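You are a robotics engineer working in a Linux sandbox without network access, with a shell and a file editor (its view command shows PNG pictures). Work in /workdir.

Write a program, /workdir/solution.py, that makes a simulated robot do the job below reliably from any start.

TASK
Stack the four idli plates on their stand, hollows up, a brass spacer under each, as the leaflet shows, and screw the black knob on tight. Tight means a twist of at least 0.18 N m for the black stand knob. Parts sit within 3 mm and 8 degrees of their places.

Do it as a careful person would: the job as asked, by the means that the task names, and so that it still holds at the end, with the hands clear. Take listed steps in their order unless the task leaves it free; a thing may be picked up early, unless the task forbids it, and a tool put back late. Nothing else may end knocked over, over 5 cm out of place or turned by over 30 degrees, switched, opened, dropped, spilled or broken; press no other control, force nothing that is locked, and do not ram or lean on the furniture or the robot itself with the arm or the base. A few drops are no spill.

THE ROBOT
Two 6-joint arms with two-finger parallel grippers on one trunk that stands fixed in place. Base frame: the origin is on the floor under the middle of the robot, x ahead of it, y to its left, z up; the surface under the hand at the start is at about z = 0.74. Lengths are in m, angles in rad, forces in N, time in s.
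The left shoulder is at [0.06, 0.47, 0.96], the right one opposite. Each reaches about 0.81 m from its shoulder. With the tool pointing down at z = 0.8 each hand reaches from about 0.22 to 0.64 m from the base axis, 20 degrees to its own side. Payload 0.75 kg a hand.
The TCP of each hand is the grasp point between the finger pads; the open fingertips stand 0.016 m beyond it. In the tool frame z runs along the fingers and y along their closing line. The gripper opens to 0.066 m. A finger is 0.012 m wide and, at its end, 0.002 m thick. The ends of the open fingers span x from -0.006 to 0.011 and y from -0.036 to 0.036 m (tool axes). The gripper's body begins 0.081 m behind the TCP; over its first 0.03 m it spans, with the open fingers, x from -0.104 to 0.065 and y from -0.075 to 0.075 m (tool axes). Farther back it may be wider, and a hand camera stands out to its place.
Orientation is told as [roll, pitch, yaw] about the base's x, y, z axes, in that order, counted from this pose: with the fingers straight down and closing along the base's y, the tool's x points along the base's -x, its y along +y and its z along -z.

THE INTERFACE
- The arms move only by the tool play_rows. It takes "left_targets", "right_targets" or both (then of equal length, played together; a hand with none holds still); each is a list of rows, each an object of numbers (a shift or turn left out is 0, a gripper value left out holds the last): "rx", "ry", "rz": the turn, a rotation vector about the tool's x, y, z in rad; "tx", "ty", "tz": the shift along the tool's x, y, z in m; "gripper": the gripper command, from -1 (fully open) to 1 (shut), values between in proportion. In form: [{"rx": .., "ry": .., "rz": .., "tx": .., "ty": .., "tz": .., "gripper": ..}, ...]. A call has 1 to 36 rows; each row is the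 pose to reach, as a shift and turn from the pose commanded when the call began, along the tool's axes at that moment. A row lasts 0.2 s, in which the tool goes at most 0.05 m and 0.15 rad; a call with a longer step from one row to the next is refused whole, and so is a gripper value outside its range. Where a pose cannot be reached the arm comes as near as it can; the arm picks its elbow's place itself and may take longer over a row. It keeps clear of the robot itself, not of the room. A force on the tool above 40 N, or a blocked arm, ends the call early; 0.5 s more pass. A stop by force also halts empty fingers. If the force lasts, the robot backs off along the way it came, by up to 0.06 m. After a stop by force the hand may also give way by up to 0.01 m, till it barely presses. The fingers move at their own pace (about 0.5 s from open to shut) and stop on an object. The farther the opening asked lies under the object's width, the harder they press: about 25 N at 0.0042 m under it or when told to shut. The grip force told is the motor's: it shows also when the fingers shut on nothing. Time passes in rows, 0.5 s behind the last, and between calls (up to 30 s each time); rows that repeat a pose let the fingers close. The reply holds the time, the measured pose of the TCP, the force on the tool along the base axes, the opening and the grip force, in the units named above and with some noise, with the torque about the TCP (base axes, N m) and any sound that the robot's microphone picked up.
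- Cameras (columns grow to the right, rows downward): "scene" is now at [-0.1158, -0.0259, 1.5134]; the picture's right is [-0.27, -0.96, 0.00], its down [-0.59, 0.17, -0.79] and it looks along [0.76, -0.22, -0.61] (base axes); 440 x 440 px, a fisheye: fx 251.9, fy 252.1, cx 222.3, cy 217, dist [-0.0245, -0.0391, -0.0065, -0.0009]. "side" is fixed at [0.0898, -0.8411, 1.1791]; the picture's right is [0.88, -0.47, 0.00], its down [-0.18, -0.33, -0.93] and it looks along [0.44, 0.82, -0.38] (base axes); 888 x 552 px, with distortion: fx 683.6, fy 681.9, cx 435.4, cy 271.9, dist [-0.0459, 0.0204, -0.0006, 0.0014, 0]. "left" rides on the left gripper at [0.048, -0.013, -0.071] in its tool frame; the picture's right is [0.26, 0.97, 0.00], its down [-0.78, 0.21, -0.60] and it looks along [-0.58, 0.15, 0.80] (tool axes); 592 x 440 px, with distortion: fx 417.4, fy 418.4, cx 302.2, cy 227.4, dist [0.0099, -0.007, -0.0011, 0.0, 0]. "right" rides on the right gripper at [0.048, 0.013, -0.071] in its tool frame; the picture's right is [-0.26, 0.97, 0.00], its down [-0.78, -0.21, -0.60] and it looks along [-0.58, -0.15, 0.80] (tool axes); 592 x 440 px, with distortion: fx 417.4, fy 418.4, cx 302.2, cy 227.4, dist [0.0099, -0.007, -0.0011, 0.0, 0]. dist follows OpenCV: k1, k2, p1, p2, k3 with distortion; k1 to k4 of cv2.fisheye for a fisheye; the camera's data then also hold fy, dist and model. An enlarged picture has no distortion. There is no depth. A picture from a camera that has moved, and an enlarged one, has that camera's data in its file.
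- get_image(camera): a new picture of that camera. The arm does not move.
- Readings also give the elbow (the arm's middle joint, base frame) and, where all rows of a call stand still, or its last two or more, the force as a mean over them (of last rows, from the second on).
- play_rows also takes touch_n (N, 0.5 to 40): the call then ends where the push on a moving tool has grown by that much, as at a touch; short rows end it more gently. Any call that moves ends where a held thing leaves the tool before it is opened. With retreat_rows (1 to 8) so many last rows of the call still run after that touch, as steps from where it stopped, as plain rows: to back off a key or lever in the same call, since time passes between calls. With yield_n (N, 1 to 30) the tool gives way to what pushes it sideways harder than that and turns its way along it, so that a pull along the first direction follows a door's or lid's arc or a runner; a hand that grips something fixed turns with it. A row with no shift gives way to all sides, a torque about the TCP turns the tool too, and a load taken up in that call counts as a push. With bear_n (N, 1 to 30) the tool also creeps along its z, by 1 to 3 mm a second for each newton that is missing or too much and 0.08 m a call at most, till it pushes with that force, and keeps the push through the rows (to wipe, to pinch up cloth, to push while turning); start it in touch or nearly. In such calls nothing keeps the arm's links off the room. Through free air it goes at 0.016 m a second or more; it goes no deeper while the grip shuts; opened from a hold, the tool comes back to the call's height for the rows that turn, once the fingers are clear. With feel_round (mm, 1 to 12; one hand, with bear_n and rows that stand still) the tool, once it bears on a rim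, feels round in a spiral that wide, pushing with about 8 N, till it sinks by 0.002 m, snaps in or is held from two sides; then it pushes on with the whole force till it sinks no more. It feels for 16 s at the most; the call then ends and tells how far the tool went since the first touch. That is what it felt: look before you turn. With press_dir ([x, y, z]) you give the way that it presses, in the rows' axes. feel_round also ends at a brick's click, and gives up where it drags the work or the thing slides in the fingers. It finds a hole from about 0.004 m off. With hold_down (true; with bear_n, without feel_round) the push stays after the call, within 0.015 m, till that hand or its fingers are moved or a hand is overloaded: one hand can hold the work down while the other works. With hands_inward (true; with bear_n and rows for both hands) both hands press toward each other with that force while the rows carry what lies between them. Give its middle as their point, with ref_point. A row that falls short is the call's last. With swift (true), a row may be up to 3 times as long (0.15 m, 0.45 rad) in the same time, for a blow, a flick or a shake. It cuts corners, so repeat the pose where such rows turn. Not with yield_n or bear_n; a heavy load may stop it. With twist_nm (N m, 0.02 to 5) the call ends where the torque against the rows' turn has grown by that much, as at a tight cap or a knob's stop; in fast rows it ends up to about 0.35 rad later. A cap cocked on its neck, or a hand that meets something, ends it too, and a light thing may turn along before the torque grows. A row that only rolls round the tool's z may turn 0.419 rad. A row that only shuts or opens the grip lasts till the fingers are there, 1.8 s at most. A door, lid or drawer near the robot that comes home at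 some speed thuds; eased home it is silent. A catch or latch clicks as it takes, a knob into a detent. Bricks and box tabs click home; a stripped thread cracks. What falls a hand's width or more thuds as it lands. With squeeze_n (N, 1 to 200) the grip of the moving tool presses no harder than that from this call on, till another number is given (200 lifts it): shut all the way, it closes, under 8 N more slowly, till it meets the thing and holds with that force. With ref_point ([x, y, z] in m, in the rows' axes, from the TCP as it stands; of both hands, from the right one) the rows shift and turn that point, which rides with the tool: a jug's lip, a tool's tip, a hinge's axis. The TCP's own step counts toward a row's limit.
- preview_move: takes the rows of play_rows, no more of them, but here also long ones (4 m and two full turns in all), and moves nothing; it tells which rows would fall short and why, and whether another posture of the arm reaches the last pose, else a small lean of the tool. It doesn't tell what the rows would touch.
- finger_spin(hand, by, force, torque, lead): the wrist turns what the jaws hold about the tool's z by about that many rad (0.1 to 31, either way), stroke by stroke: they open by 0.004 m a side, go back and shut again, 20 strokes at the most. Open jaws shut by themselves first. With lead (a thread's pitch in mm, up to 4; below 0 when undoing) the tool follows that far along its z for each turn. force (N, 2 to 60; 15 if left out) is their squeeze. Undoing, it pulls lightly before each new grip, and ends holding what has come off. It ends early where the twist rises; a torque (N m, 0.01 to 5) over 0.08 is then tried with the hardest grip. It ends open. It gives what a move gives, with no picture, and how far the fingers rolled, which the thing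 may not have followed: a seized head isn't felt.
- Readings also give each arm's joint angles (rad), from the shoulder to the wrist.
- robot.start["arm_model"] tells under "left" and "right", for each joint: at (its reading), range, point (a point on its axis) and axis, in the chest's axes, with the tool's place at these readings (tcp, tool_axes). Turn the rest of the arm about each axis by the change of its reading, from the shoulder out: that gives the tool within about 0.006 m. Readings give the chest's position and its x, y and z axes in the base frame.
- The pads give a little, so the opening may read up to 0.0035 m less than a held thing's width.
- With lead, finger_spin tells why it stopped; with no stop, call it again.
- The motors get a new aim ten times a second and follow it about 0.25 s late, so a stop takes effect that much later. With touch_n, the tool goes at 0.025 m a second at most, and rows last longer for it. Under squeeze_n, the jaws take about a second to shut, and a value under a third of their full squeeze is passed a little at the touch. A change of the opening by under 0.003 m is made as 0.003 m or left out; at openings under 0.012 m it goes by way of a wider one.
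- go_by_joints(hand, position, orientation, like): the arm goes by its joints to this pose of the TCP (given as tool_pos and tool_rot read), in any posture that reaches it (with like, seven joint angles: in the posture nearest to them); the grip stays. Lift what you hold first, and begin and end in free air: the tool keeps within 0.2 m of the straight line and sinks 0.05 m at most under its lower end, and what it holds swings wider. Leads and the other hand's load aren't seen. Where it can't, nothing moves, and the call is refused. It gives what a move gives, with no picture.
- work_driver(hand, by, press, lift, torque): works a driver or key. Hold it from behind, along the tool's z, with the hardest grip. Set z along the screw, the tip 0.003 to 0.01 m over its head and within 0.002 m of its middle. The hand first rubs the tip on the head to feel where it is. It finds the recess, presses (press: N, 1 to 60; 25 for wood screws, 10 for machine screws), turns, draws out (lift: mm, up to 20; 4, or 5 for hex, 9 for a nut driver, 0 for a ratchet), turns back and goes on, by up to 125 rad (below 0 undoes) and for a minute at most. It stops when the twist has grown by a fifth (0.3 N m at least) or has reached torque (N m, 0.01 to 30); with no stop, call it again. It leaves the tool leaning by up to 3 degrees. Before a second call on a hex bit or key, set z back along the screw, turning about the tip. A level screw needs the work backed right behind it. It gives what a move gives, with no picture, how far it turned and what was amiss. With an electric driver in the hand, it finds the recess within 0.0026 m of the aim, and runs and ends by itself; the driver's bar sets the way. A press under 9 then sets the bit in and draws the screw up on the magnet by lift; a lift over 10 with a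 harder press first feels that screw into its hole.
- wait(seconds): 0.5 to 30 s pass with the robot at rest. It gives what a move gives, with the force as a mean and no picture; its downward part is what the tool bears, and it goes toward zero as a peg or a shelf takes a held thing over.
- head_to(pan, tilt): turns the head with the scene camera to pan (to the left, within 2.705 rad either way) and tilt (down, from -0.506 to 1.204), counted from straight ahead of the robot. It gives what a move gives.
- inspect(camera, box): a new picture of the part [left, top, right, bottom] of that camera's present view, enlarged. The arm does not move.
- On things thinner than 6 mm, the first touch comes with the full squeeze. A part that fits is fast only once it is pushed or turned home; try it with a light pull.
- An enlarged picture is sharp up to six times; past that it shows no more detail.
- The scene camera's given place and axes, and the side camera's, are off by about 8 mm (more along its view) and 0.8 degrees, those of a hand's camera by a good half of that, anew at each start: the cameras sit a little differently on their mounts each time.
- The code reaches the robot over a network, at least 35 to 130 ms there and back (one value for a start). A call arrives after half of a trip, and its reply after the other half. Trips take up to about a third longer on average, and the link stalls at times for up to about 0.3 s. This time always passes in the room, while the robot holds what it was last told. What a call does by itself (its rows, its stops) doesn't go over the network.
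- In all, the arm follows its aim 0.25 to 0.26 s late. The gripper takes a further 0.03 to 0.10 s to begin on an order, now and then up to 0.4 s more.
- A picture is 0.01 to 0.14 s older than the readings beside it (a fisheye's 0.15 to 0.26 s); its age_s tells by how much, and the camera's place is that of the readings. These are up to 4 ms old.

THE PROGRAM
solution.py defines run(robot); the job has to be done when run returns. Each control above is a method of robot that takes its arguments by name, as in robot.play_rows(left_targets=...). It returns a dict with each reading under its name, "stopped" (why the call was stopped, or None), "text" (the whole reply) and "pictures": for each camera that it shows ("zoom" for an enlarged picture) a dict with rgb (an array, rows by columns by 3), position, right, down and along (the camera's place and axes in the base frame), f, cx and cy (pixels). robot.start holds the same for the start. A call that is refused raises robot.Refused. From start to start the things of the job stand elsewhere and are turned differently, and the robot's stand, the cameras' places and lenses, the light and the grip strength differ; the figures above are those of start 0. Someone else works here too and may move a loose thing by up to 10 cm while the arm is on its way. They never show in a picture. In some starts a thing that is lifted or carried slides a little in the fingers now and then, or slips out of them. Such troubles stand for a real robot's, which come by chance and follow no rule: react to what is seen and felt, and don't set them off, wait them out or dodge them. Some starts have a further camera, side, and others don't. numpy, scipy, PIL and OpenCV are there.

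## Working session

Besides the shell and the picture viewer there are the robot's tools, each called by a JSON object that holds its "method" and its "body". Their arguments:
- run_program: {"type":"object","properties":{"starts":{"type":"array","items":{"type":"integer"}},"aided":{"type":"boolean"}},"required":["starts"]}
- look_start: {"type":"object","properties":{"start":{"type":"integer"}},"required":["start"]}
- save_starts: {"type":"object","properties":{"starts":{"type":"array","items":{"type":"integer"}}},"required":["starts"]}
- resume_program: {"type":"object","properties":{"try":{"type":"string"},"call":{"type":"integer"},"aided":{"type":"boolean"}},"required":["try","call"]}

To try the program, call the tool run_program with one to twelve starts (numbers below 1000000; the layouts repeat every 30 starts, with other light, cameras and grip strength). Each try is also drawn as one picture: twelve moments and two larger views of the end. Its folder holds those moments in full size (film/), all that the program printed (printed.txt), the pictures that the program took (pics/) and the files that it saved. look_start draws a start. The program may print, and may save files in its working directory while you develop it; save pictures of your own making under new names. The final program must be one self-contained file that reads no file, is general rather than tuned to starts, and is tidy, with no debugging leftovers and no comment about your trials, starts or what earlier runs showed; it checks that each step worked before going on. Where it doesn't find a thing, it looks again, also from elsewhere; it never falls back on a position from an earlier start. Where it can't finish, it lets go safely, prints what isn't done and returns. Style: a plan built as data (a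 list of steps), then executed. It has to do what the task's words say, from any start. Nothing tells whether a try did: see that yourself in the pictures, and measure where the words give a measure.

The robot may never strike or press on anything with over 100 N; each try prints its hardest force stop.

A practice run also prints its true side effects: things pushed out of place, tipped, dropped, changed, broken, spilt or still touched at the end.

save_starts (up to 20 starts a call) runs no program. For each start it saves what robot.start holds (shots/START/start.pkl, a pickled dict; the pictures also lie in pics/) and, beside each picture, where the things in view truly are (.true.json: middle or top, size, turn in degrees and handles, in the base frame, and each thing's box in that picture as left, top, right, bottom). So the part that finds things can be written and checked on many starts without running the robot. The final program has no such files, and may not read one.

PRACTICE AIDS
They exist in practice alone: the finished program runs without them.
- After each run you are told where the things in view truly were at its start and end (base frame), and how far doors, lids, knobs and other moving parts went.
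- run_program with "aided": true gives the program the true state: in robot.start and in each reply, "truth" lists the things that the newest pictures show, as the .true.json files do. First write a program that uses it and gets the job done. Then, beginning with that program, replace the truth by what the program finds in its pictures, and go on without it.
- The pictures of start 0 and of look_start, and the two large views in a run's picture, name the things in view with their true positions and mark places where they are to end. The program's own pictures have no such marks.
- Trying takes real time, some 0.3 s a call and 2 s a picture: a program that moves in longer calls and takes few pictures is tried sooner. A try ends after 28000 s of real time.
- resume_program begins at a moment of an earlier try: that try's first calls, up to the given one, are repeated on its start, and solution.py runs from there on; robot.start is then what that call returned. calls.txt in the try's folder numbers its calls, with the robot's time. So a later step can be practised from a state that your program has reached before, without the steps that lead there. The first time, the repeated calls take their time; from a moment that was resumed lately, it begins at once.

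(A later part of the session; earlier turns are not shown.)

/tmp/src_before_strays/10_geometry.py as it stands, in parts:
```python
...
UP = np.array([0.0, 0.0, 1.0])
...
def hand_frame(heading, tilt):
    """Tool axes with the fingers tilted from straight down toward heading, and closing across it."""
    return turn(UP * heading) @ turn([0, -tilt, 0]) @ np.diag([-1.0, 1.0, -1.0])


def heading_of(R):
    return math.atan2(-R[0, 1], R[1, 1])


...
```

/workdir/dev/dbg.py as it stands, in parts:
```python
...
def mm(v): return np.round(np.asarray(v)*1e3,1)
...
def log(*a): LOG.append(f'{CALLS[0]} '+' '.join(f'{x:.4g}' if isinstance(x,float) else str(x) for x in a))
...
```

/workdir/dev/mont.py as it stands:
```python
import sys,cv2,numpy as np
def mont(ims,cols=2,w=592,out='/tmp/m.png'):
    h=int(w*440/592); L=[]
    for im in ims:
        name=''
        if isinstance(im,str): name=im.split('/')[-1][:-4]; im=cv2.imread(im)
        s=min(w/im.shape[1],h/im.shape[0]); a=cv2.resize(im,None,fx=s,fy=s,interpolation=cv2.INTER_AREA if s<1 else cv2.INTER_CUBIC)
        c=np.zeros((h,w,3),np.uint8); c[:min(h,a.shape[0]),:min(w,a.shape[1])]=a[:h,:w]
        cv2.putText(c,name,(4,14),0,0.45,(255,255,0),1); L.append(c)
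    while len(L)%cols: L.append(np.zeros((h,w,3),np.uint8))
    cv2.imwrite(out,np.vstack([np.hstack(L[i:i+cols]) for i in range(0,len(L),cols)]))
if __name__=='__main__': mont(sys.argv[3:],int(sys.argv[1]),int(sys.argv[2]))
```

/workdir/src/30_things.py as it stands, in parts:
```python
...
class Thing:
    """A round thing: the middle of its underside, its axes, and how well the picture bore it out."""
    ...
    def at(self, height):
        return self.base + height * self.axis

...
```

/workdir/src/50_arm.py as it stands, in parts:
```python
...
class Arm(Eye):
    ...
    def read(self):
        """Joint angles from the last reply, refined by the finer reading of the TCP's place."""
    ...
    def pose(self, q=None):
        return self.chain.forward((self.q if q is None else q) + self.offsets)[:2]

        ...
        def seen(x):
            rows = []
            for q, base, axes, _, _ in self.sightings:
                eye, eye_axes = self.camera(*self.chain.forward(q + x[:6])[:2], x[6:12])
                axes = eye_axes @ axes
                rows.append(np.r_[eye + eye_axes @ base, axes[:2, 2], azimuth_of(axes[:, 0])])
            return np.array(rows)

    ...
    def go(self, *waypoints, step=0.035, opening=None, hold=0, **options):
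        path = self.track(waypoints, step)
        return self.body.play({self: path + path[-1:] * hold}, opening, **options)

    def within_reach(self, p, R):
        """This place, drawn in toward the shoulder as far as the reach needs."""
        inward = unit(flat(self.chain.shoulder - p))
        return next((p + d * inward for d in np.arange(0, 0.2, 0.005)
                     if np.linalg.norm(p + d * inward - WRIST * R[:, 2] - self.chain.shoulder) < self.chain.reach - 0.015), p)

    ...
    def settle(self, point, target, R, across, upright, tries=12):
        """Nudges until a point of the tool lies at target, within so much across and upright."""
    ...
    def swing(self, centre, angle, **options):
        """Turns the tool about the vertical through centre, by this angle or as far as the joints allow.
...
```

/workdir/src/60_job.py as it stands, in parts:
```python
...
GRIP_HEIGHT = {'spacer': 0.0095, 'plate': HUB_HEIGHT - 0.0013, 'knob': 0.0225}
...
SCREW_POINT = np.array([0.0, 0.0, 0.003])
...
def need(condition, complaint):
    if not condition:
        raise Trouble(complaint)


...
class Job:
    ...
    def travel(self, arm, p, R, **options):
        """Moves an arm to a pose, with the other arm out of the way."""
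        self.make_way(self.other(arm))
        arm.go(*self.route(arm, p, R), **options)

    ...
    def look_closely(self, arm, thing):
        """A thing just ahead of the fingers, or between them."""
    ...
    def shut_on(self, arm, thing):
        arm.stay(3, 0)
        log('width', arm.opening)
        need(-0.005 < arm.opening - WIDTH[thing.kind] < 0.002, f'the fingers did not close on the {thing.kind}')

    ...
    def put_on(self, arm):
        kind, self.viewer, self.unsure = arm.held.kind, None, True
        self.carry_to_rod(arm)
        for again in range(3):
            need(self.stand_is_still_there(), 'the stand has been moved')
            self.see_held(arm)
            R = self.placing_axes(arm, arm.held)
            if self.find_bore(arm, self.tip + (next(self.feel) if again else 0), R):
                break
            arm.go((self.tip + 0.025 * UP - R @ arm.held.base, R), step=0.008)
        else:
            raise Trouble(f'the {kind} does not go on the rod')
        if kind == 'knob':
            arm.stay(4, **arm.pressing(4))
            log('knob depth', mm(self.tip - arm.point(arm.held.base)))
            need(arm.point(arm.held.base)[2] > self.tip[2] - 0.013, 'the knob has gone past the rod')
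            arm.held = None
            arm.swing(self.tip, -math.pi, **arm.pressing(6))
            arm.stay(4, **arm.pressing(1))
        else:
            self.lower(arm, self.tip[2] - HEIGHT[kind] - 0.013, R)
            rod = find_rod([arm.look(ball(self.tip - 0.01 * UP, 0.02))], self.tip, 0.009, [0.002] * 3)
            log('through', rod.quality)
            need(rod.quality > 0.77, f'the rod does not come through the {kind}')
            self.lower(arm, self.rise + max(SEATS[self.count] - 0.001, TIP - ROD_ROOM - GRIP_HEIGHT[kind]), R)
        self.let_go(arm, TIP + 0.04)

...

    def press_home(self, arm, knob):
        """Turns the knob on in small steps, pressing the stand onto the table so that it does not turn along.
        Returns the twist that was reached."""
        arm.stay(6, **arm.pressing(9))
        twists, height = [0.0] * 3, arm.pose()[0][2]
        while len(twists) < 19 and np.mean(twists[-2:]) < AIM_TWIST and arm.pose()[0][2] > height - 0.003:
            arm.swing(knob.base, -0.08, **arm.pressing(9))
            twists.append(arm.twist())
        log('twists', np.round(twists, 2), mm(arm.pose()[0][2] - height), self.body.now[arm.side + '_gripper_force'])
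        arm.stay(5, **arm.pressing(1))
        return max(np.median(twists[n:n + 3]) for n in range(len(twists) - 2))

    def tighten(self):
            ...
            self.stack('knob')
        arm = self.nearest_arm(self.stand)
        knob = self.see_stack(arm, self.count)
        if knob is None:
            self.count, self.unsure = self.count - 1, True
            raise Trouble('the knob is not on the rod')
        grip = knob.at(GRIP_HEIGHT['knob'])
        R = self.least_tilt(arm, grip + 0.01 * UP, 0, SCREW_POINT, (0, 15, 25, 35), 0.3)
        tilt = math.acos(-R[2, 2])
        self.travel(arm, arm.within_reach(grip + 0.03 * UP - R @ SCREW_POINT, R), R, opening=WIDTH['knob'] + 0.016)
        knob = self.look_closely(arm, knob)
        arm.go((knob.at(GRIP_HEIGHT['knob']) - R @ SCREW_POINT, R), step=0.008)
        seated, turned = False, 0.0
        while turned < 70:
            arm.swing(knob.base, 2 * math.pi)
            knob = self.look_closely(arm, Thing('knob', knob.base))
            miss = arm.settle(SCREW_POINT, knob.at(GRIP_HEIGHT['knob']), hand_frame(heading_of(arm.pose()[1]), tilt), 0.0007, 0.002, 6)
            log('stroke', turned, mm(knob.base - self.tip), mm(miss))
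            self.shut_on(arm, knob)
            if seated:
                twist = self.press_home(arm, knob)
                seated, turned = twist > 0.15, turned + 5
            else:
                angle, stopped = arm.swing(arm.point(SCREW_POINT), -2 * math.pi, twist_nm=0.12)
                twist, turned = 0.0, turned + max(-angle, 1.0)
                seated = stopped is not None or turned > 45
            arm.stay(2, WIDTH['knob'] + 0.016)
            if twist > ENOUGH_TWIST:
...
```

```bash
cd /workdir && sed -n 262,500p src/60_job.py
```

```text
        """Takes the bearing of the rod's tip from two sides."""
        need(self.viewer is arm or self.see_stack(arm, self.count), 'the stand is not as it was')
        guess, views = np.r_[self.stand[:2], TIP], []
        for aside in (-0.55, 0.55):
            R = self.least_tilt(arm, guess + 0.02 * UP, aside, [-0.012, 0, 0.05])
            arm.go(*arm.over(guess - R @ [-0.012, 0, 0.05], R, TIP + 0.03))
            views.append(arm.look(ball(guess - 0.008 * UP, 0.024)))
        rod = find_rod(views, guess, min(0.025, TIP - SEATS[self.count] - 0.004), [0.011, 0.011, 0.008])
        log('rod', mm(rod.base[:2]), mm(rod.base - guess), rod.quality)
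        need(rod.quality > 0.55, "the rod's tip is not where it should be")
        self.stand, self.rise = np.r_[rod.base[:2], TABLE], rod.base[2] - TIP

    def stand_is_still_there(self):
        """Whether the head sees the rims of the foot and the plates about as well here as anywhere near."""
        view = self.head.look(ball(self.stand + 0.03 * UP, 0.16))
        rims = [(FOOT_RADIUS, FOOT_RIM)] + [(PLATE_RADIUS, z - TABLE + PLATE_FACE) for z in SEATS[1:self.count:2]]
        edges = np.vstack([near_edges(view, self.stand, LEVEL, r, z, 30) for r, z in rims])
        shifts = grid([0.11, 0.11, 0], 0.002)
        scores = shift_scores(view, view.tones, edges, shifts, 0.0014 * view.pixels_per_metre(self.stand), 0.12)
        here = scores[np.linalg.norm(shifts, axis=1) < 0.009].max()
        log('still', here, scores.max(), mm(shifts[scores.argmax()][:2]))
        return here > 0.8 * scores.max()

    def better_place(self):
        """A free place for the stand that both arms reach well, or None if it is well enough where it is."""
        room = free_room(self.table_view, self.stand, SEATS[self.count] - TABLE)
        spots = np.vstack([self.stand, self.table_view.points[room > FOOT_RADIUS + 0.008]])
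        room = np.r_[0.1, room[room > FOOT_RADIUS + 0.008]]
        left, right = (np.linalg.norm((spots - arm.chain.shoulder)[:, :2], axis=1) for arm in self.arms)
        cost = (10 * np.maximum(right - 0.525, 0) + 5 * np.maximum(left - 0.61, 0)
                + 0.3 * np.linalg.norm(spots - self.stand, axis=1) + 3 * np.maximum(0.1 - room, 0))
        log('place', mm(self.stand), mm(spots[cost.argmin()]), cost[0], cost.min(), left[cost.argmin()], right[cost.argmin()])
        return spots[cost.argmin()] if cost[0] > cost.min() + 0.15 else None

    def bring_stand(self):
        """Takes the stand by its rod to where both arms reach over it: lifted a little, or slid if plates weigh it down."""
        goal = self.better_place() if self.count < 7 else None
        if goal is None:
            return
        arm = self.nearest_arm(self.stand)
        self.find_tip(arm)
        grip = self.tip - 0.028 * UP
        R = self.least_tilt(arm, grip + 0.04 * UP, 0, ROD_POINT)
        self.viewer = None
        arm.go(*arm.over(grip - R @ ROD_POINT - 0.045 * toward(heading_of(R)), R, TIP + 0.03), opening=0.045)
        arm.go((grip - R @ ROD_POINT, R), step=0.015)
        arm.settle(ROD_POINT, grip, R, 0.001, 0.003)
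        arm.stay(3, 0)
        log('rod width', arm.opening, dg(math.acos(-R[2, 2])))
        need(arm.opening > 0.002, 'the fingers missed the rod')
        lift = (0.032 if self.count < 2 else 0.014) * UP
        p, R = arm.pose()
        arm.go((p + lift, R), step=0.008)
        log('lifted', mm(arm.pose()[0] - p), self.body.now[arm.side + '_force'])
        p, R = arm.pose()
        arm.go((p + flat(goal - arm.point(ROD_POINT)), R), step=0.01, hold=2)
        log('carried', mm(arm.pose()[0] - p), dg(turn_of(arm.pose()[1] @ R.T)), self.body.now[arm.side + '_force'])
        p, R = arm.pose()
        arm.go((p - lift, R), step=0.004, hold=1)
        arm.stay(2, 0.045)
        self.stand = np.r_[arm.point(ROD_POINT)[:2], TABLE]
        p, R = arm.pose()
        arm.go((p - 0.06 * toward(heading_of(R)) + 0.01 * UP, R), step=0.02)
        need(self.see_stack(arm, self.count), 'the stand is not where it was set down')
        log('set down', mm(self.stand - goal))
        need(np.linalg.norm(self.stand - goal) < 0.02, 'the stand is not where it should be')

    # Taking a thing up

    def crowding(self, thing, p, R):
        """By how much, in all, the open fingers and the hand come too near to other things."""
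        half = WIDTH[thing.kind] / 2 + 0.007
        fingers = np.array([[x, s * (half + 0.003 + 0.43 * back), FINGER_END - back] for s in (1, -1)
                            for back in (0, 0.01, 0.02, 0.04) for x in (-0.002 - 0.3 * back, 0.009 + 0.21 * back)])
        others = [(t.base, RADIUS[t.kind], t.base[2] + HEIGHT[t.kind]) for t in self.loose
                  if np.linalg.norm(t.base - thing.base) > 0.012]
        others += [(self.stand, PLATE_RADIUS, SEATS[self.count]), (self.stand, 0.02, 2.0)]
        return sum(max(0.012 - np.maximum(np.linalg.norm((points - base)[:, :2], axis=1) - radius, points[:, 2] - top).min(), 0)
                   for points in (p + fingers @ R.T, p + HAND @ R.T) for base, radius, top in others)

    def placing_axes(self, arm, held):
        """Tool axes that set a held thing upright over the rod, a plate turned against the one below."""
        R = frame_of(hand_frame(0, 0) @ held.axis).T @ hand_frame(0, 0)
        swing = arm.bearing(self.tip) - heading_of(R)
        if held.kind == 'plate' and self.count > 1:
            swing += wrap(self.due_yaw + THIRD / 2 - azimuth_of((R @ held.axes)[:, 0]) - swing, THIRD)
        return turn(UP * swing) @ R

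    def choose_grip(self, arm, thing):
        """The tool's axes for taking a thing such that it can be put on the rod as well."""
        point, options = GRIP_POINT[thing.kind], []
        for tilt in (0, 12, 25, 41) if thing.kind == 'knob' else (25, 33, 41, 50):
            for aside in np.arange(-150, 151, 10) * DEG:
                R = frame_of(thing.axis) @ hand_frame(arm.bearing(thing.base) + aside, tilt * DEG)
                p = thing.at(GRIP_HEIGHT[thing.kind]) - R @ point
                held = thing.in_hand(p, R)
                S = self.placing_axes(arm, held)
                options.append((0.12 * tilt + 0.5 * abs(aside) + 2 * wrap(heading_of(S) - arm.bearing(self.tip)) ** 2
                                + arm.strain((p, R), (p + 0.05 * UP, R), (self.tip + 0.025 * UP - S @ held.base, S))
                                + 400 * self.crowding(thing, p, R), R))
        cost, R = min(options, key=lambda option: option[0])
        log('grip', cost, dg(math.acos(-R[2, 2])), dg(wrap(heading_of(R) - arm.bearing(thing.base))))
        need(cost < math.inf, f'the {thing.kind} is out of reach')
        return R

    def look_at(self, arm, thing):
        """A loose thing as the hand's camera sees it from a little way off."""
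        for aside in (0, 0.6):
            self.travel(arm, *self.viewpoint(arm, thing.at(MIDDLE[thing.kind]), aside, 50 * DEG, 0.22), opening=OPEN)
            if thing.kind == 'plate':
                seen = find_plate(arm.look(), thing.base, 0.03)
            else:
                seen = find_outline(arm.look(ball(thing.base, 0.04)), thing.kind, thing.base, [0.012, 0.012, 0.005])
            if seen is not None: log('look', thing.kind, mm(seen.base - thing.base), dg(seen.axis[:2]), seen.quality)
            if seen is not None and seen.quality > 0.6:
                return seen
        self.doubted.append(thing.base)
        raise Trouble(f'the {thing.kind} does not stand where it seemed to')

    def look_closely(self, arm, thing):
        """A thing just ahead of the fingers, or between them."""
        view = arm.look(ball(thing.at(GRIP_HEIGHT[thing.kind]), 0.025))
        if thing.tumbled:
            seen = find_tumbled([view], thing.kind, thing.centre, [0.004, 0.004, 0], thing.axis, 0)
        else:
            seen = find_outline(view, thing.kind, thing.base, [0.005, 0.005, 0.002], thing.axes)
        log('close', mm(seen.base - thing.base), seen.quality, dg(lean_of(seen.axis)))
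        need(seen.quality > (0.25 if thing.tumbled else 0.45), f'the {thing.kind} is not before the fingers')
        return seen

    def shut_on(self, arm, thing):
        arm.stay(3, 0)
        log('width', arm.opening)
        need(-0.005 < arm.opening - WIDTH[thing.kind] < 0.002, f'the fingers did not close on the {thing.kind}')

    def grasp(self, arm, thing, R, way=UP):
        """Comes at a thing from above, or from another way, and grips it. Returns the thing as last seen."""
        point = GRIP_POINT[thing.kind]
        arm.go(*self.route(arm, thing.at(GRIP_HEIGHT[thing.kind]) + 0.03 * way - R @ point, R), opening=WIDTH[thing.kind] + 0.014)
        thing = self.look_closely(arm, thing)
        grip = thing.at(GRIP_HEIGHT[thing.kind])
        arm.go((grip + 0.012 * way - R @ point, R), step=0.01)
        arm.settle(point, grip + 0.012 * way, R, 0.002, 0.004)
        arm.go((grip - R @ point, R), step=0.004)
        miss = arm.settle(point, grip, R, 0.0009, 0.0009)
        log('settle', mm(miss))
        need(np.linalg.norm(miss) < 0.003, f'the fingers do not get to the {thing.kind}')
        self.shut_on(arm, thing)
        return thing

    def lift(self, arm, thing):
        """Lifts a thing that the fingers have shut on."""
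        p, R = arm.pose()
        arm.held, arm.origin = thing.in_hand(p, R), thing
        arm.held.base[1] = 0
        arm.go((p + 0.05 * UP, R), step=0.012)

    def pick(self, arm, thing):
        seen = self.look_at(arm, thing)
        seen = self.grasp(arm, seen, self.choose_grip(arm, seen))
        self.loose.remove(thing)
        self.lift(arm, seen)
        if seen.kind != 'knob':          # the knob's wall mirrors the tray; it shows well only over the stack
            self.see_held(arm)

    def see_held(self, arm):
        """Looks how the held thing sits in the fingers now."""
        kind, (p, R) = arm.held.kind, arm.pose()
        base, axes = p + R @ arm.held.base, R @ arm.held.axes
        view = arm.look(ball(base + GRIP_HEIGHT[kind] * axes[:, 2], 0.027))
        seen = find_outline(view, kind, base, [0.008] * 3, axes, 0.03 if kind == 'knob' else 0.1)
        log('held', mm(R.T @ (seen.base - base)), dg(turn_of(seen.axes @ axes.T)), seen.quality, arm.opening)
        need(seen.quality > 0.5, f'the {kind} has slid in the fingers')
        if kind == 'plate':
            seen = find_held_plate(arm.look(), seen) or seen
            log('  vents', mm(R.T @ (seen.base - base)), dg(turn_of(seen.axes @ axes.T)), seen.quality)
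        arm.held = seen.in_hand(p, R)

    def put_back(self, arm):
        """Sets the held thing down where it came from."""
        R = arm.origin.axes @ arm.held.axes.T
        p = arm.origin.base - R @ arm.held.base
        self.travel(arm, p + 0.03 * UP, R, step=0.025)
        arm.go((p + 0.012 * UP, R), step=0.008)
        arm.settle(arm.held.base, arm.origin.base + 0.008 * UP, R, 0.002, 0.003, 4)
        arm.go((p, R), step=0.003, hold=1)

    def let_go(self, arm, height):
        """Opens the fingers and takes them straight up to a height."""
        arm.stay(2, min(arm.opening + 0.016, OPEN))
        arm.held = None
        p, R = arm.pose()
        if p[2] < height:
            arm.go((arm.within_reach(p + 0.03 * UP, R), R), arm.raised(p, R, max(height, p[2] + 0.03)), step=0.02)

    # Putting a thing on the rod

    def find_bore(self, arm, aim, R):
        """Brings the held thing's bore down over the rod's tip. Returns whether it went on."""
        mouth = arm.held.base
        arm.go((aim + 0.006 * UP - R @ mouth, R), step=0.005)
        log('hover', mm(arm.settle(mouth, aim + 0.004 * UP, R, 0.0005, 0.0015)))
        depths = []
        while len(depths) < 6 or depths[-1] > depths[-5] + 0.001:
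            miss = aim - arm.point(mouth)
            log('  press', mm(miss), self.body.now[arm.side + '_force'])
            if miss[2] > 0.0045:
                return True
            depths.append(miss[2])
            arm.nudge(mouth, np.r_[0.8 * miss[:2], -0.002], R)
        return False

    def lower(self, arm, height, R):
        """Slides the held thing down the rod until its underside is at a height."""
        mouth = arm.held.base
        start = arm.point(mouth)[2]
        for z in np.linspace(start, height, 2 + int((start - height) / 0.03))[1:]:
            arm.go((np.r_[self.stand[:2], z] - R @ mouth, R), step=0.008)
            log('  lower', mm(np.r_[self.stand[:2], z] - arm.point(mouth)), self.body.now[arm.side + '_force'])

    def carry_to_rod(self, arm):
        """Carries the held thing low over the table, and lifts it only beside the stand."""
        here, axes = arm.pose()
        R = self.placing_axes(arm, arm.held)
        p = self.tip + 0.025 * UP - R @ arm.held.base
        away = flat(here - self.stand)
        beside = here - unit(away) * max(np.linalg.norm(away) - BESIDE, 0)
        axes = turn(UP * (arm.bearing(beside) - arm.bearing(here))) @ axes
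        arm.go((arm.within_reach(beside, axes), axes), (arm.within_reach(np.r_[beside[:2], p[2]], R), R), (p, R), step=0.025)

    def put_on(self, arm):
        kind, self.viewer, self.unsure = arm.held.kind, None, True
        self.carry_to_rod(arm)
        for again in range(3):
            need(self.stand_is_still_there(), 'the stand has been moved')
            self.see_held(arm)
            R = self.placing_axes(arm, arm.held)
            if self.find_bore(arm, self.tip + (next(self.feel) if again else 0), R):
                break
```

```bash
cd /workdir && cat src/50_arm.py src/55_head.py
```

```text
# ---------------------------------------------------------------- the arms

SIDES = ('left', 'right')
JOINTS = [0, 1, 3, 4, 5, 6]
OPEN = 0.066
WRIST = 0.2                              # from the wrist's middle to the TCP
SLACK = np.array([0.003, 0.010, 0.0045, 0.0035, 0.0035, 0.003])     # friction's dead band in each joint
CAMERA_PLACE = {'left': np.array([0.0484, -0.01285, -0.0706]), 'right': np.array([0.0484, 0.01285, -0.0706])}
CAMERA_AXES = {'left': turn([-0.54376, -0.41816, 1.26407]), 'right': turn([-0.44824, -0.58211, 1.75944])}


class Chain:
    """An arm's kinematics, from the model that the robot tells."""

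    def __init__(self, start, side):
        model = start['arm_model'][side]
        chest, chest_axes = np.array(start['chest position']), np.array(start['chest axes']).T
        self.at = np.array(model['at'])[JOINTS]
        self.range = np.array(model['range'])[JOINTS]
        self.points = np.array(model['point'])[JOINTS] @ chest_axes.T + chest
        self.axes = np.array([unit(chest_axes @ model['axis'][j]) for j in JOINTS])
        self.tcp = chest_axes @ model['tcp'] + chest
        self.tool = Rotation.from_matrix(chest_axes @ np.array(model['tool_axes']).T).as_matrix()
        self.shoulder = self.points[1]
        self.sign = np.sign(self.axes[0, 2])
        self.reach = sum(np.linalg.norm(self.points[a] - self.points[b]) for a, b in ((1, 2), (2, 4)))

    def forward(self, q):
        """The tool's place and axes, and each joint's point and axis."""
        R, t = np.eye(3), np.zeros(3)
        points, axes = [], []
        for point, axis, angle in zip(self.points, self.axes, q - self.at):
            points.append(R @ point + t)
            axes.append(R @ axis)
            step = turn(axis * angle)
            t, R = t + R @ (point - step @ point), R @ step
        return R @ self.tcp + t, R @ self.tool, np.array(points), np.array(axes)

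    def error(self, q, p, R):
        """How far a pose lies from that of q, and the Jacobian at q."""
        here, axes_here, points, axes = self.forward(q)
        return np.r_[p - here, turn_of(R @ axes_here.T)], np.vstack([np.cross(axes, here - points).T, axes.T])

    def inverse(self, p, R, seed=None):
        """Joint angles for a pose, or None."""
        if np.linalg.norm(p - WRIST * R[:, 2] - self.shoulder) > self.reach - 0.003:
            return None
        if seed is None:
            bearing = azimuth_of(p - WRIST * R[:, 2] - self.shoulder)
            seed = [self.sign * bearing, 0.2, 1.7, 0, 1.2, self.sign * wrap(bearing - heading_of(R))]
        q = np.array(seed, float)
        for _ in range(40):
            e, J = self.error(q, p, R)
            if np.abs(e).max() < 2e-5:
                return q
            step = np.linalg.solve(J.T @ J + 1e-5 * np.eye(6), J.T @ e)
            q = np.clip(q + step * min(1, 0.4 / np.abs(step).max()), self.range[:, 0] + 0.08, self.range[:, 1] - 0.08)
        return None


class Arm(Eye):
    """One arm with its camera. Poses are true ones: the motors' readings with the offsets that
    the arm has learned from its own pictures."""

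    def __init__(self, body, side):
        self.body, self.side = body, side
        self.chain = Chain(body.now, side)
        self.offsets, self.mount, self.finger_mount = np.zeros(6), np.zeros(6), np.zeros(6)
        self.lag = np.zeros(6)           # how far the command is reckoned to lie ahead of the motors
        self.sightings = []
        self.held, self.origin = None, None      # the held thing in tool axes, and as it stood before
        self.lens = View(body.now['pictures'][side])
        self.read()

    def read(self):
        """Joint angles from the last reply, refined by the finer reading of the TCP's place."""
        now = self.body.now
        q = np.array(now[self.side + '_joint angles'])[JOINTS]
        R = Rotation.from_euler('xyz', now[self.side + '_tool_rot']).as_matrix() @ hand_frame(0, 0)
        e, J = self.chain.error(q, np.array(now[self.side + '_tool_pos']), R)
        weight = np.array([4, 4, 4, 0.6, 0.6, 0.6]) ** 2
        self.q = q + np.linalg.solve(J.T @ (weight[:, None] * J) + 0.3 * np.eye(6), J.T @ (weight * e))
        self.opening = now[self.side + '_gripper_width']

    def pose(self, q=None):
        return self.chain.forward((self.q if q is None else q) + self.offsets)[:2]

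    def joints_for(self, p, R, seed=None):
        q = self.chain.inverse(p, R, None if seed is None else seed + self.offsets)
        return None if q is None else q - self.offsets

    def strain(self, *poses):
        """How awkward these poses are, for a straight wrist or elbow; endless if one is out of reach."""
        joints = [self.joints_for(*pose) for pose in poses]
        if any(q is None or q[2] < 0.35 for q in joints):
            return math.inf
        return sum(15 * max(0.4 - q[4], 0) + 3 * max(0.9 - q[2], 0) for q in joints)

    def bearing(self, point):
        return azimuth_of(point - self.chain.shoulder)

    def camera(self, p, R, mount=None):
        mount = self.mount if mount is None else mount
        return p + R @ (CAMERA_PLACE[self.side] + mount[:3]), R @ turn(mount[3:]) @ CAMERA_AXES[self.side]

    def viewpoint(self, target, azimuth, elevation, distance):
        """The tool pose from which the camera looks at target along azimuth, down by elevation."""
        along = CAMERA_AXES[self.side][:, 2]
        tilt = math.acos(math.sin(elevation) / math.hypot(along[0], along[2])) - math.atan2(-along[0], along[2])
        R = hand_frame(azimuth - azimuth_of(hand_frame(0, tilt) @ along), tilt)
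        return target - distance * R @ along - R @ CAMERA_PLACE[self.side], R

    def look(self, points=None):
        """A picture, enlarged to what holds the points if any are given."""
        p, R = self.pose()
        self.lens.pos, self.lens.R = self.camera(p, R)
        view = self.body.picture(self.side, None if points is None else self.lens.box_round(points))
        view.pos, view.R = self.lens.pos, self.lens.R
        view.hands = [(*arm.pose(), arm.opening) for arm in self.body.arms.values()]
        return view

    # Learning the offsets

    def note_fingers(self, view):
        pose = view.pos, view.R, view.hands
        view.pos, view.R, view.hands = CAMERA_PLACE[self.side], CAMERA_AXES[self.side], []
        mount = find_mount(view, self.opening)
        view.pos, view.R, view.hands = pose
        return mount

    def note_plate(self, view, plate, name, height):
        """Keeps a sighting of a plate that lies level at this height; name ties sightings of one plate together."""
        self.sightings.append((self.q, view.R.T @ (plate.base - view.pos), view.R.T @ plate.axes, name, height))

    def learn(self):
        """Fits the joints' and the camera's offsets so that all sightings agree."""
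        names = sorted({s[3] for s in self.sightings})

        def seen(x):
            rows = []
            for q, base, axes, _, _ in self.sightings:
                eye, eye_axes = self.camera(*self.chain.forward(q + x[:6])[:2], x[6:12])
                axes = eye_axes @ axes
                rows.append(np.r_[eye + eye_axes @ base, axes[:2, 2], azimuth_of(axes[:, 0])])
            return np.array(rows)

        def residual(x):
            rows, out = seen(x), []
            for name in names:
                mine = [i for i, s in enumerate(self.sightings) if s[3] == name]
                group = rows[mine]
                group[:, 5] = wrap(group[:, 5] - group[0, 5], THIRD)
                mean = group.mean(0)
                out.append(((group - mean) / [4e-4, 4e-4, 4e-4, 0.002, 0.002, 0.003]).ravel())
                out.append([(mean[2] - self.sightings[mine[0]][4]) / 5e-4, mean[3] / 0.002, mean[4] / 0.002])
            return np.concatenate(out)

        prior = np.r_[self.offsets[0], np.zeros(5), self.finger_mount]
        spread = [1e-4, 0.01, 0.01, 0.045, 0.03, 0.04, 3e-4, 3e-4, 4e-4, 0.003, 0.003, 0.003]
        x, _, r = robust_fit(residual, np.r_[self.offsets, self.mount], prior, spread, 7)
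        self.offsets, self.mount = x[:6], x[6:]
        return np.median(np.abs(r))

    # Moving

    def track(self, waypoints, step=0.035, spin=0.13):
        """Joint angles, one set a row, along straight lines through the waypoints (place, axes)."""
        q, path = self.q, []
        p0, R0 = self.pose()
        for p1, R1 in waypoints:
            aside = [wrap(heading_of(R) - self.bearing(p)) for p, R in ((p0, R0), (p1, R1))]
            swing = aside[1] - aside[0] + wrap(self.bearing(p1) - self.bearing(p0))
            rest = turn_of(turn(-UP * swing) @ R1 @ R0.T)
            n = max(1, math.ceil(np.linalg.norm(p1 - p0) / step), math.ceil(math.hypot(swing, np.linalg.norm(rest)) / spin))
            for s in np.arange(1, n + 1) / n:
                q = self.joints_for(p0 + s * (p1 - p0), turn(UP * swing * s) @ turn(rest * s) @ R0, q)
                if q is None:
                    raise Trouble(f'the {self.side} arm cannot reach {np.round(p1, 3)}')
                path.append(q)
            p0, R0 = p1, R1
        return path

    def rows(self, path):
        """Rows for play_rows; each joint is aimed beyond its goal by its dead band."""
        start = self.q + self.lag
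        aims, last, lag = [start], self.q, self.lag
        for q in path:
            lag = np.clip(lag + 2 * (q - last), -SLACK, SLACK)
            aims.append(q + lag)
            last = q
        poses = [self.chain.forward(start)[:2]]
        for a, b in zip(aims, aims[1:]):
            (p0, R0), (p1, R1) = poses[-1], self.chain.forward(b)[:2]
            n = 1 + int(max(np.linalg.norm(p1 - p0) / 0.048, np.linalg.norm(turn_of(R0.T @ R1)) / 0.145))
            poses += [self.chain.forward(a + (b - a) * (i + 1) / n)[:2] for i in range(n)]
        return poses, aims[-1]

    def go(self, *waypoints, step=0.035, opening=None, hold=0, **options):
        path = self.track(waypoints, step)
        return self.body.play({self: path + path[-1:] * hold}, opening, **options)

    def within_reach(self, p, R):
        """This place, drawn in toward the shoulder as far as the reach needs."""
        inward = unit(flat(self.chain.shoulder - p))
        return next((p + d * inward for d in np.arange(0, 0.2, 0.005)
                     if np.linalg.norm(p + d * inward - WRIST * R[:, 2] - self.chain.shoulder) < self.chain.reach - 0.015), p)

    def raised(self, p, R, height):
        """This pose at another height, drawn in and turned toward straight down as far as the joints need."""
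        upright = turn_of(hand_frame(heading_of(R), 0) @ R.T)
        for share in (0, 0.25, 0.5, 0.75, 1):
            S = turn(share * upright) @ R
            place = self.within_reach(np.r_[p[:2], height], S)
            q = self.joints_for(place, S)
            if q is not None and q[4] < self.chain.range[4, 1] - 0.2:
                break
        return place, S

    def over(self, p, R, height):
        """Waypoints up to a height, across at it, and down to a pose."""
        return [self.raised(*pose, height) for pose in (self.pose(), (p, R)) if pose[0][2] < height] + [(p, R)]

    def nudge(self, point, shift, R):
        """Shifts a point of the tool a little, with the joints that answer best, and turns the tool toward R."""
        p, now = self.pose()
        J = self.chain.error(self.q + self.offsets, p, now)[1]
        J[:3] += np.cross(J[3:].T, now @ point).T
        weight = 1 / np.array([3e-4, 3e-4, 6e-4, 0.015, 0.015, 0.015])
        A, e = weight[:, None] * J, weight * np.r_[shift, turn_of(R @ now.T)]
        step = np.linalg.solve(A.T @ A + np.diag((0.3 * SLACK / SLACK.min() ** 2) ** 2 * 0.1), A.T @ e)
        return self.body.play({self: [self.q + step]})

    def point(self, point):
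        p, R = self.pose()
        return p + R @ point

    def settle(self, point, target, R, across, upright, tries=12):
        """Nudges until a point of the tool lies at target, within so much across and upright."""
        for _ in range(tries):
            miss = target - self.point(point)
            if math.hypot(*miss[:2]) < across and abs(miss[2]) < upright:
                break
            self.nudge(point, 0.8 * miss * [1, 1, abs(miss[2]) > 0.5 * upright], R)
        return target - self.point(point)

    def swing(self, centre, angle, **options):
        """Turns the tool about the vertical through centre, by this angle or as far as the joints allow.
        Returns how far it meant to turn, and why it was stopped."""
        p, R = self.pose()
        path = [self.q]
        count = math.ceil(abs(angle) / 0.1)
        for n in range(count):
            S = turn(UP * angle * (n + 1) / count)
            q = self.joints_for(centre + S @ (p - centre), S @ R, path[-1])
            if q is None or q[2] < min(0.3, self.q[2] - 0.1) or abs(q[5]) > max(2.7, abs(self.q[5])):
                break
            path.append(q)
        angle *= (len(path) - 1) / count
        if R[2, 2] > -0.998 or len(path) == 1:
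            return angle, self.body.play({self: path[1:] or path}, **options)
        count = math.ceil(abs(angle) / 0.3)
        return angle, self.body.rows({self.side + '_targets': [{'rz': -angle * (n + 1) / count} for n in range(count)]}, **options)

    def pressing(self, force):
        """Options for play_rows that make the tool press straight down."""
        return {'bear_n': force, 'press_dir': (-self.pose()[1][2]).tolist()}

    def twist(self):
        """The torque about the vertical that the wrist's last joint bears."""
        along = self.chain.forward(self.q)[1][:, 2]
        return float(np.array(self.body.now[self.side + '_torque']) @ along / along[2])

    def stay(self, rows, opening=None, **options):
        return self.body.play({self: [self.q] * rows}, opening, **options)


class Body:
    """The robot: its last readings, its arms, and the calls that move them."""

    def __init__(self, robot):
        self.robot, self.now = robot, robot.start
        self.arms = {side: Arm(self, side) for side in SIDES}

    def call(self, name, **arguments):
        try:
            self.now = getattr(self.robot, name)(**arguments)
        except self.robot.Refused as refusal:
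            raise Trouble(f'{name} was refused: {refusal}')
        for arm in self.arms.values():
            arm.read()
        return self.now

    def picture(self, camera, box=None):
        if box is None:
            return View(self.robot.get_image(camera=camera)['pictures'][camera])
        return View(self.robot.inspect(camera=camera, box=box)['pictures']['zoom'])

    def rows(self, targets, **options):
        """Plays rows. Only a stop on the twist that was asked for is in order; it is returned."""
        stopped = self.call('play_rows', **targets, **options)['stopped']
        if stopped:
            for side in SIDES:
                self.arms[side].lag *= side + '_targets' not in targets
            if 'twist_nm' not in options or 'torque' not in stopped:
                raise Trouble(stopped)
        return stopped

    def play(self, paths, opening=None, **options):
        """Plays joint paths on one arm or both. Returns why it was stopped, or None."""
        plans = {arm: arm.rows(path) for arm, path in paths.items()}
        short = {arm: np.abs(np.array(path) - arm.q).max() < 0.03 for arm, path in paths.items()}
        count = max(len(poses) for poses, _ in plans.values()) - 1
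        for first in range(0, count, 36):
            targets = {}
            for arm, (poses, _) in plans.items():
                poses = poses + poses[-1:] * (count + 1 - len(poses))
                p0, R0 = poses[first]
                rows = [dict(zip(('tx', 'ty', 'tz', 'rx', 'ry', 'rz'), map(float, np.r_[R0.T @ (p - p0), turn_of(R0.T @ R)])))
                        for p, R in poses[first + 1:first + 37]]
                if opening is not None:
                    rows[0]['gripper'] = float(np.clip(1 - 2 * opening / OPEN, -1, 1))
                targets[arm.side + '_targets'] = rows
            if self.rows(targets, **options):
                return self.now['stopped']
        for arm, (_, aim) in plans.items():
            arm.lag = np.clip(aim - (arm.q if short[arm] else paths[arm][-1]), -SLACK, SLACK)
        return None


# ---------------------------------------------------------------- the head

class Head(Eye):
    """The scene camera, with the offset of its mount as learned from what the hands saw."""

    def __init__(self, body):
        self.body, self.mount, self.lens = body, np.zeros(6), None

    def aim(self, pan, tilt):
        self.body.call('head_to', pan=pan, tilt=tilt)
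        self.lens = self.look()

    def look(self, points=None):
        view = self.body.picture('scene', None if points is None else self.lens.box_round(points))
        view.told = view.pos, view.R
        self.correct(view, self.mount)
        view.hands = [(*arm.pose(), arm.opening) for arm in self.body.arms.values()]
        return view

    @staticmethod
    def correct(view, mount):
        p, R = view.told
        view.pos, view.R = p + R @ mount[:3], R @ turn(mount[3:])

    def table(self):
        boxes = [np.array([[x, y + side, TABLE] for x in (NEAR + 0.06, FAR - 0.08) for side in (-0.23, 0.23)])
                 for y in (-0.4, 0, 0.4)]
        return mosaic([self.look()] + [self.look(box) for box in boxes])

    def agree(self, pairs):
        """Sets the mount's offset and the arms' turn about their bases so that all see the things in
        the same places. Each pair is an arm, a thing as that arm saw it, and as the head saw it."""
        arms = list(self.body.arms.values())

        def residual(x):
            self.correct(self.lens, x[:6])
            out = []
            for arm, by_arm, by_head in pairs:
                pivot = arm.chain.points[0]
                point = pivot + turn(arm.chain.axes[0] * x[6 + arms.index(arm)]) @ (by_arm.at(MIDDLE[by_arm.kind]) - pivot)
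                out.append((self.lens.R.T @ unit(point - self.lens.pos) - by_head.ray) / 0.001)
            return np.concatenate(out)

        x, _, r = robust_fit(residual, np.zeros(8), np.zeros(8), [0.008] * 3 + [0.014] * 3 + [0.02] * 2, 8)
        self.mount = x[:6]
        self.correct(self.lens, self.mount)
        for arm, change in zip(arms, x[6:]):
            arm.offsets[0] += change
        return np.abs(r).max()
```

```bash
cd /workdir && cat dev/dbg.py; cat dev/s1.py; cat dev/pre.py
```

```text
import pickle, time, sys, traceback
np.set_printoptions(precision=4, suppress=True, linewidth=200, legacy='1.25')
def truth(d,name): return [t for t in d['truth'] if name in t['name']]
REC=[]; LOG=[]; CALLS=[0]
def rec(tag,view=None,**k):
    d=dict(tag=tag,call=CALLS[0],**k)
    if view is not None:
        d['view']=dict(png=cv2.imencode('.png',view.rgb.astype(np.uint8))[1],position=view.pos,right=view.R[:,0],down=view.R[:,1],along=view.R[:,2],f=view.f[0],fy=view.f[1],cx=view.c[0],cy=view.c[1],dist=view.dist,model='fisheye' if view.fisheye else 'radial'); d['hands']=view.hands
    REC.append(d)
def dump():
    pickle.dump(REC,open('rec.pkl','wb')); open('log.txt','w').write('\n'.join(LOG)+'\n')
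def mm(v): return np.round(np.asarray(v)*1e3,1)
def dg(v): return np.round(np.degrees(v),2)
def log(*a): LOG.append(f'{CALLS[0]} '+' '.join(f'{x:.4g}' if isinstance(x,float) else str(x) for x in a))
def _wrap_look(cls):
    old=cls.look
    def look(self,points=None):
        v=old(self,points); f=sys._getframe(1)
        loc={k:(dict(kind=x.kind,base=x.base.copy(),axes=x.axes.copy()) if isinstance(x,Thing) else x) for k,x in f.f_locals.items() if isinstance(x,(Thing,float,str)) or (isinstance(x,np.ndarray) and x.size<10)}
        rec(f.f_code.co_name,v,side=getattr(self,'side','head'),loc=loc,zoom=points is not None); return v
    cls.look=look
_wrap_look(Arm); _wrap_look(Head)
def _wrap_count(name):
    old=getattr(Body,name)
    def f(self,*a,**k):
        CALLS[0]+=1; r=old(self,*a,**k)
        if name=='call' and r['stopped']: log('STOPPED',r['stopped'])
        return r
    setattr(Body,name,f)
_wrap_count('call'); _wrap_count('picture')
def guarded(f):
    def run(robot):
        try: f(robot)
        except Exception: log(traceback.format_exc()); print(traceback.format_exc()[-300:])
        finally: dump()
    return run
def save(j,name):
    r=j.body.robot; j.body.robot=None; top=getattr(j,'top',None); now=j.body.now; j.body.now={k:v for k,v in now.items() if k!='pictures'}
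    def plain(o,seen):
        if isinstance(o,itertools.cycle): return ("val",None)
        if id(o) in seen: return ('ref',id(o))
        if type(o).__name__ in ('Job','Body','Arm','Head','Chain','View','Thing'):
            seen.add(id(o)); return ('obj',id(o),type(o).__name__,{k:plain(v.astype(np.uint8) if k=='rgb' else v,seen) for k,v in o.__dict__.items() if k not in ('tones','grey') and not (k=='points' and type(o).__name__=='View')})
        if isinstance(o,list): return ('list',[plain(v,seen) for v in o])
        if isinstance(o,tuple): return ('tuple',[plain(v,seen) for v in o])
        if isinstance(o,dict): return ('dict',[(plain(k,seen),plain(v,seen)) for k,v in o.items()])
        return ('val',o)
    pickle.dump(plain(j,set()),open(f'state_{CALLS[0]:04d}_{name}.pkl','wb')); j.body.robot=r; j.body.now=now; open('log.txt','w').write('\n'.join(LOG)+'\n')
def restore(path,robot):
    objs={}
    def back(t):
        if t[0]=='ref': return objs[t[1]]
        if t[0]=='obj':
            o=objs[t[1]]=object.__new__(globals()[t[2]]); o.__dict__.update({k:back(v) for k,v in t[3].items()})
            if t[2]=='View':
                o.rgb=o.rgb.astype(np.float32); o.tones=np.log(o.rgb+40); o.grey=np.log(o.rgb.mean(2)+40)
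                if hasattr(o,'seen'): o.points=mosaic([o]).points
            return o
        if t[0]=='list': return [back(v) for v in t[1]]
        if t[0]=='tuple': return tuple(back(v) for v in t[1])
        if t[0]=='dict': return {back(k):back(v) for k,v in t[1]}
        return t[1]
    j=back(pickle.load(open(path,'rb'))); j.body.robot=robot; j.body.now=robot.start; [a.read() for a in j.arms]; CALLS[0]=int(path.split('state_')[1][:4]); return j
def truths(robot,*names,camera='scene'):
    r=robot.get_image(camera=camera); CALLS[0]+=1; T=r.get('truth',[]); T=T if isinstance(T,list) else T['things']
    return [(t['name'][-6:],t['centre'],t['tilt'],t['yaw']) for t in T if any(n in t['name'] for n in names)]
def fix(j):
    if getattr(j,'area',None) is None: j.area=[np.array([0.29,-0.43]),np.array([0.55,0.32])]
    j.feel=itertools.cycle(FEEL); j.__dict__.setdefault('doubted',[])
    for t in j.loose: t.tumbled=False
    return j
def topple(j,arm,thing,place,aside=0.0,t0=-36,t1=47,drop=0.003,floor=TRAY):
    """practice only: takes an upright thing and lays it down on its side"""
    seen=j.look_at(arm,thing)
    def best(P,t,a0): return min((hand_frame(arm.bearing(P)+a,t*DEG) for a in np.arange(-2.6,2.6,0.2)),key=lambda R:arm.strain((P+0.015*UP,R),(P+0.07*UP,R))+0.3*abs(wrap(heading_of(R)-arm.bearing(P)-a0))+400*j.crowding(Thing('spacer',P),P+0.015*UP,R))
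    R=best(seen.base,t0,0)
    j.lift(arm,j.grasp(arm,seen,R))
    S=best(np.r_[place[:2],floor+drop],t1,aside)
    c=arm.held.centre; p=np.r_[place[:2],floor+RADIUS[thing.kind]+drop]-S@c
    j.travel(arm,p+0.04*UP,S); arm.go((p,S),step=0.005); arm.settle(c,p+S@c,S,0.002,0.002,4)
    j.let_go(arm,TRAY+0.09); j.park()
@guarded
def run(robot):
    j=fix(restore('/workdir/runs/036_start11/state_0415_away.pkl',robot))
    j.survey()
    log(carry_out(j,'back',Job.bring_stand)); log(truths(robot,'plate','foot'))
    j.survey()
    j.better_place=lambda: j.stand+[0.095,0.03,0]
    log(carry_out(j,'away',Job.bring_stand)); log(truths(robot,'plate','foot'))
    j.better_place=lambda: None
    j.survey()
    for step in PLAN[13:]:
        log('=====',step[0]); 
        if not carry_out(j,*step): break
        if 'knob' in step[0] or 'plate' in step[0]:
            f=j.__dict__.pop('better_place'); save(j,'x'); j.better_place=f
    log(truths(robot,'plate','foot','knob'))
import sys,json,glob,os
for f in sorted(glob.glob('/workdir/src/*.py')): exec(open(f).read())
exec(open('/workdir/dev/dbg.py').read())
sys.path.insert(0,'/workdir/dev')
from mont import mont
def load(path):
    d=json.load(open(path+'.json')); d['rgb']=cv2.imread(path+'.png')[:,:,::-1].copy(); return d
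def recs(run,tag=None):
    out=[]
    for f in sorted(glob.glob(f'/workdir/runs/{run}*/rec.pkl')):
        for d in pickle.load(open(f,'rb')):
            if tag is None or d['tag']==tag: d['run']=f.split('/')[-2]; out.append(d)
    return out
def V(d):
    p=dict(d['view'])
    if 'png' in p: p['rgb']=cv2.imdecode(p['png'],1)
    v=View(p); v.hands=d['hands']; return v
def bgr(v): return np.clip(v.rgb if hasattr(v,'rgb') else v,0,255).astype(np.uint8)[:,:,::-1].copy()
def draw(im,uv,col=(0,255,0),r=1,k=1):
    for u in np.reshape(uv,(-1,2)):
        if np.all(np.abs(u)<5000): cv2.circle(im,(int(round(((u[0]+0.5)*k-0.5)*16)),int(round(((u[1]+0.5)*k-0.5)*16))),int(r*16),col,-1,cv2.LINE_AA,4)
def counts(run):
    out=[]
    for l in open(f'/workdir/runs/{run}/log.txt'):
        if '=====' in l:
            w=l.split(); c=None
            if w[2]=='put': c=2*(int(w[4])-1)+(w[3]=='plate')
            if w[2]=='set': c=8
            if w[2]=='bring': c=0
            if c is not None: out.append((int(w[0]),c))
    return out
def count_at(d): return ([0]+[c for k,c in counts(d['run']) if k<d['call']])[-1]

def show(v,t,half=0.035,text=''):
    P=t.at(HEIGHT[t.kind]/2); uv=v.project(P); r=half*v.pixels_per_metre(P); k=200/r
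    im=(255*(bgr(v)/255)**0.7).astype(np.uint8); M=np.float32([[k,0,200-uv[0]*k],[0,k,200-uv[1]*k]]); im=cv2.warpAffine(im,M,(540,400))
    draw(im,(v.project(tumbled_edges(v,t)[:,:3])-uv)*k+200,r=1.8); cv2.putText(im,text,(5,20),0,0.6,(255,255,0),2); return im
```

```bash
cd /workdir && python3 - <<'E'
p='src/60_job.py'; s=open(p).read()
s=s.replace("need(rod.quality > 0.77, f'the rod does not come through the {kind}')","need(rod.quality > 0.62, f'the rod does not come through the {kind}')")
old=s[s.index("        seated, turned = False, 0.0\n"):s.index("            self.shut_on(arm, knob)\n")]
new='''        seated, turned = False, 0.0
        while turned < 70:
            knob = self.wind_back(arm, knob, tilt)
'''
s=s.replace(old,new)
s=s.replace('''    def press_home(self, arm, knob):''','''    def wind_back(self, arm, knob, tilt):
        """Turns the open fingers back round the knob and centres them on it; a tilted hand swings
        higher, to keep off the top plate. Returns the knob as seen."""
        p, R = arm.pose()
        if tilt:
            arm.go((p + 0.014 * UP, R), step=0.007)
        arm.swing(knob.base, 2 * math.pi)
        knob = self.look_closely(arm, Thing('knob', knob.base))
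        grip, R = knob.at(GRIP_HEIGHT['knob']), hand_frame(heading_of(arm.pose()[1]), tilt)
        if tilt:
            arm.go((grip + 0.003 * UP - R @ SCREW_POINT, R), step=0.005)
        log('stroke', mm(knob.base - self.tip), mm(arm.settle(SCREW_POINT, grip, R, 0.0007, 0.002, 6)))
        return knob

    def press_home(self, arm, knob):''')
s=s.replace("        tilt = math.acos(-R[2, 2])\n        self.travel(arm, arm.within_reach(grip","        tilt = round(math.acos(min(-R[2, 2], 1)), 3)\n        self.travel(arm, arm.within_reach(grip")
open(p,'w').write(s)
E
grep -n "def tighten" -A38 src/60_job.py; ls runs/038_start11; tail -40 runs/038_start11/log.txt | cut -c1-220
```

```text
587:    def tighten(self):
588-        """Runs the knob down stroke by stroke, and then turns it tight."""
589-        if self.count < len(ORDER):
590-            self.stack('knob')
591-        arm = self.nearest_arm(self.stand)
592-        knob = self.see_stack(arm, self.count)
593-        if knob is None:
594-            self.count, self.unsure = self.count - 1, True
595-            raise Trouble('the knob is not on the rod')
596-        grip = knob.at(GRIP_HEIGHT['knob'])
597-        R = self.least_tilt(arm, grip + 0.01 * UP, 0, SCREW_POINT, (0, 15, 25, 35), 0.3)
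598-        tilt = round(math.acos(min(-R[2, 2], 1)), 3)
599-        self.travel(arm, arm.within_reach(grip + 0.03 * UP - R @ SCREW_POINT, R), R, opening=WIDTH['knob'] + 0.016)
600-        knob = self.look_closely(arm, knob)
601-        arm.go((knob.at(GRIP_HEIGHT['knob']) - R @ SCREW_POINT, R), step=0.008)
602-        seated, turned = False, 0.0
603-        while turned < 70:
604-            knob = self.wind_back(arm, knob, tilt)
605-            self.shut_on(arm, knob)
606-            if seated:
607-                twist = self.press_home(arm, knob)
608-                seated, turned = twist > 0.15, turned + 5
609-            else:
610-                angle, stopped = arm.swing(arm.point(SCREW_POINT), -2 * math.pi, twist_nm=0.12)
611-                twist, turned = 0.0, turned + max(-angle, 1.0)
612-                seated = stopped is not None or turned > 45
613-            arm.stay(2, WIDTH['knob'] + 0.016)
614-            if twist > ENOUGH_TWIST:
615-                break
616-        self.let_go(arm, TIP + 0.06)
617-        need(twist > ENOUGH_TWIST, 'the knob does not get tight')
618-        knob = self.see_stack(arm, self.count)
619-        need(knob and knob.gap < 0.0038, 'the knob is not down on the top plate')
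620-        print(f'The knob is tight: the wrist read {twist:.2f} N m.')
621-
622-    # Things that have tumbled
623-
624-    def find_stray(self, eye, top, kind):
625-        """A tumbled thing of a kind in a view of the table: the arm that has looked it over and the thing, or None."""
calls.txt
film
film.png
log.txt
pics
printed.txt
rec.pkl
solution.py
state_0596_x.pkl
state_0642_x.pkl
state_0852_x.pkl
736 width 0.0301
740 close [ 0.1 -0.2  0.2] 0.75 0.17
746 stroke 15.76 [-5.8 -6.4 -8. ] [-0.7 -0.6 -2.9]
747 width 0.0301
751 close [-0.5 -0.6 -1.1] 0.9531 0.07
753 stroke 17.55 [-6.3 -7.  -9.1] [ 0.3 -0.3  1.5]
754 width 0.0301
758 close [-0.5 -0.6  0.1] 0.8438 0.1
759 stroke 19.45 [-6.8 -7.6 -9. ] [ 0.  -0.3  1.5]
760 width 0.0301
764 close [ 0.2 -0.2 -0.2] 0.9062 0.11
764 stroke 21.34 [-6.6 -7.8 -9.2] [ 0.6 -0.1 -0.2]
765 width 0.0301
769 close [ 0.1 -0.3 -0.3] 0.8594 0.1
771 stroke 23.34 [-6.5 -8.1 -9.5] [-0.6 -0.3  1.8]
772 width 0.0301
776 close [-0.2  0.5 -0.2] 0.6875 0.22
780 stroke 25.33 [-6.8 -7.6 -9.7] [-0.3  0.4 -0.2]
781 width 0.0301
785 close [-3.3 -1.3 -0.8] 0.875 0.06
791 stroke 27.43 [-10.1  -8.9 -10.5] [ 0.4 -0.6  8.1]
792 width 0.0282
796 close [-1.2 -2.1 -0.1] 0.9375 0.16
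802 stroke 29.62 [-11.3 -11.  -10.5] [-1.4  0.6  1.2]
803 width 0.0301
807 close [-3.8 -0.6 -0.4] 0.8906 0.05
810 stroke 31.81 [-15.1 -11.6 -10.9] [0.3 0.2 1.7]
811 width 0.0301
815 close [-1.8 -1.4 -0.6] 0.9531 0.07
818 stroke 34.11 [-17.  -13.  -11.5] [ 0.5 -0.4  1.9]
819 width 0.0301
820 STOPPED stopped in row 12 (right hand): the torque grew by the amount asked; the commanded pose is now the measured one
823 close [-1.  -0.9  0.6] 0.9375 0.08
829 stroke 36.5 [-18.  -13.9 -10.9] [-0.5 -0.3 -0.7]
830 width 0.0301
845 twists [ 0.    0.    0.   -0.01  0.05  0.06  0.05  0.1   0.13  0.16  0.16  0.21  0.26  0.27  0.32  0.4   0.42] -0.5 33.3
851 top plate [-15.6  -9.8  -1.2] [-0.    0.11] 18.27 12
852 top knob [-0.1 -0.1  1.3] 0.7812
852 ===== take the hands clear
854 [('d foot', [0.448, -0.021, 0.83], 0, -133.0), (' plate', [0.448, -0.021, 0.858], 0, 103.0), (' plate', [0.448, -0.02, 0.782], 0, -16.0), (' plate', [0.448, -0.02, 0.896], 0, -36.0), (' plate', [0.449, -0.02, 0.82], 
```

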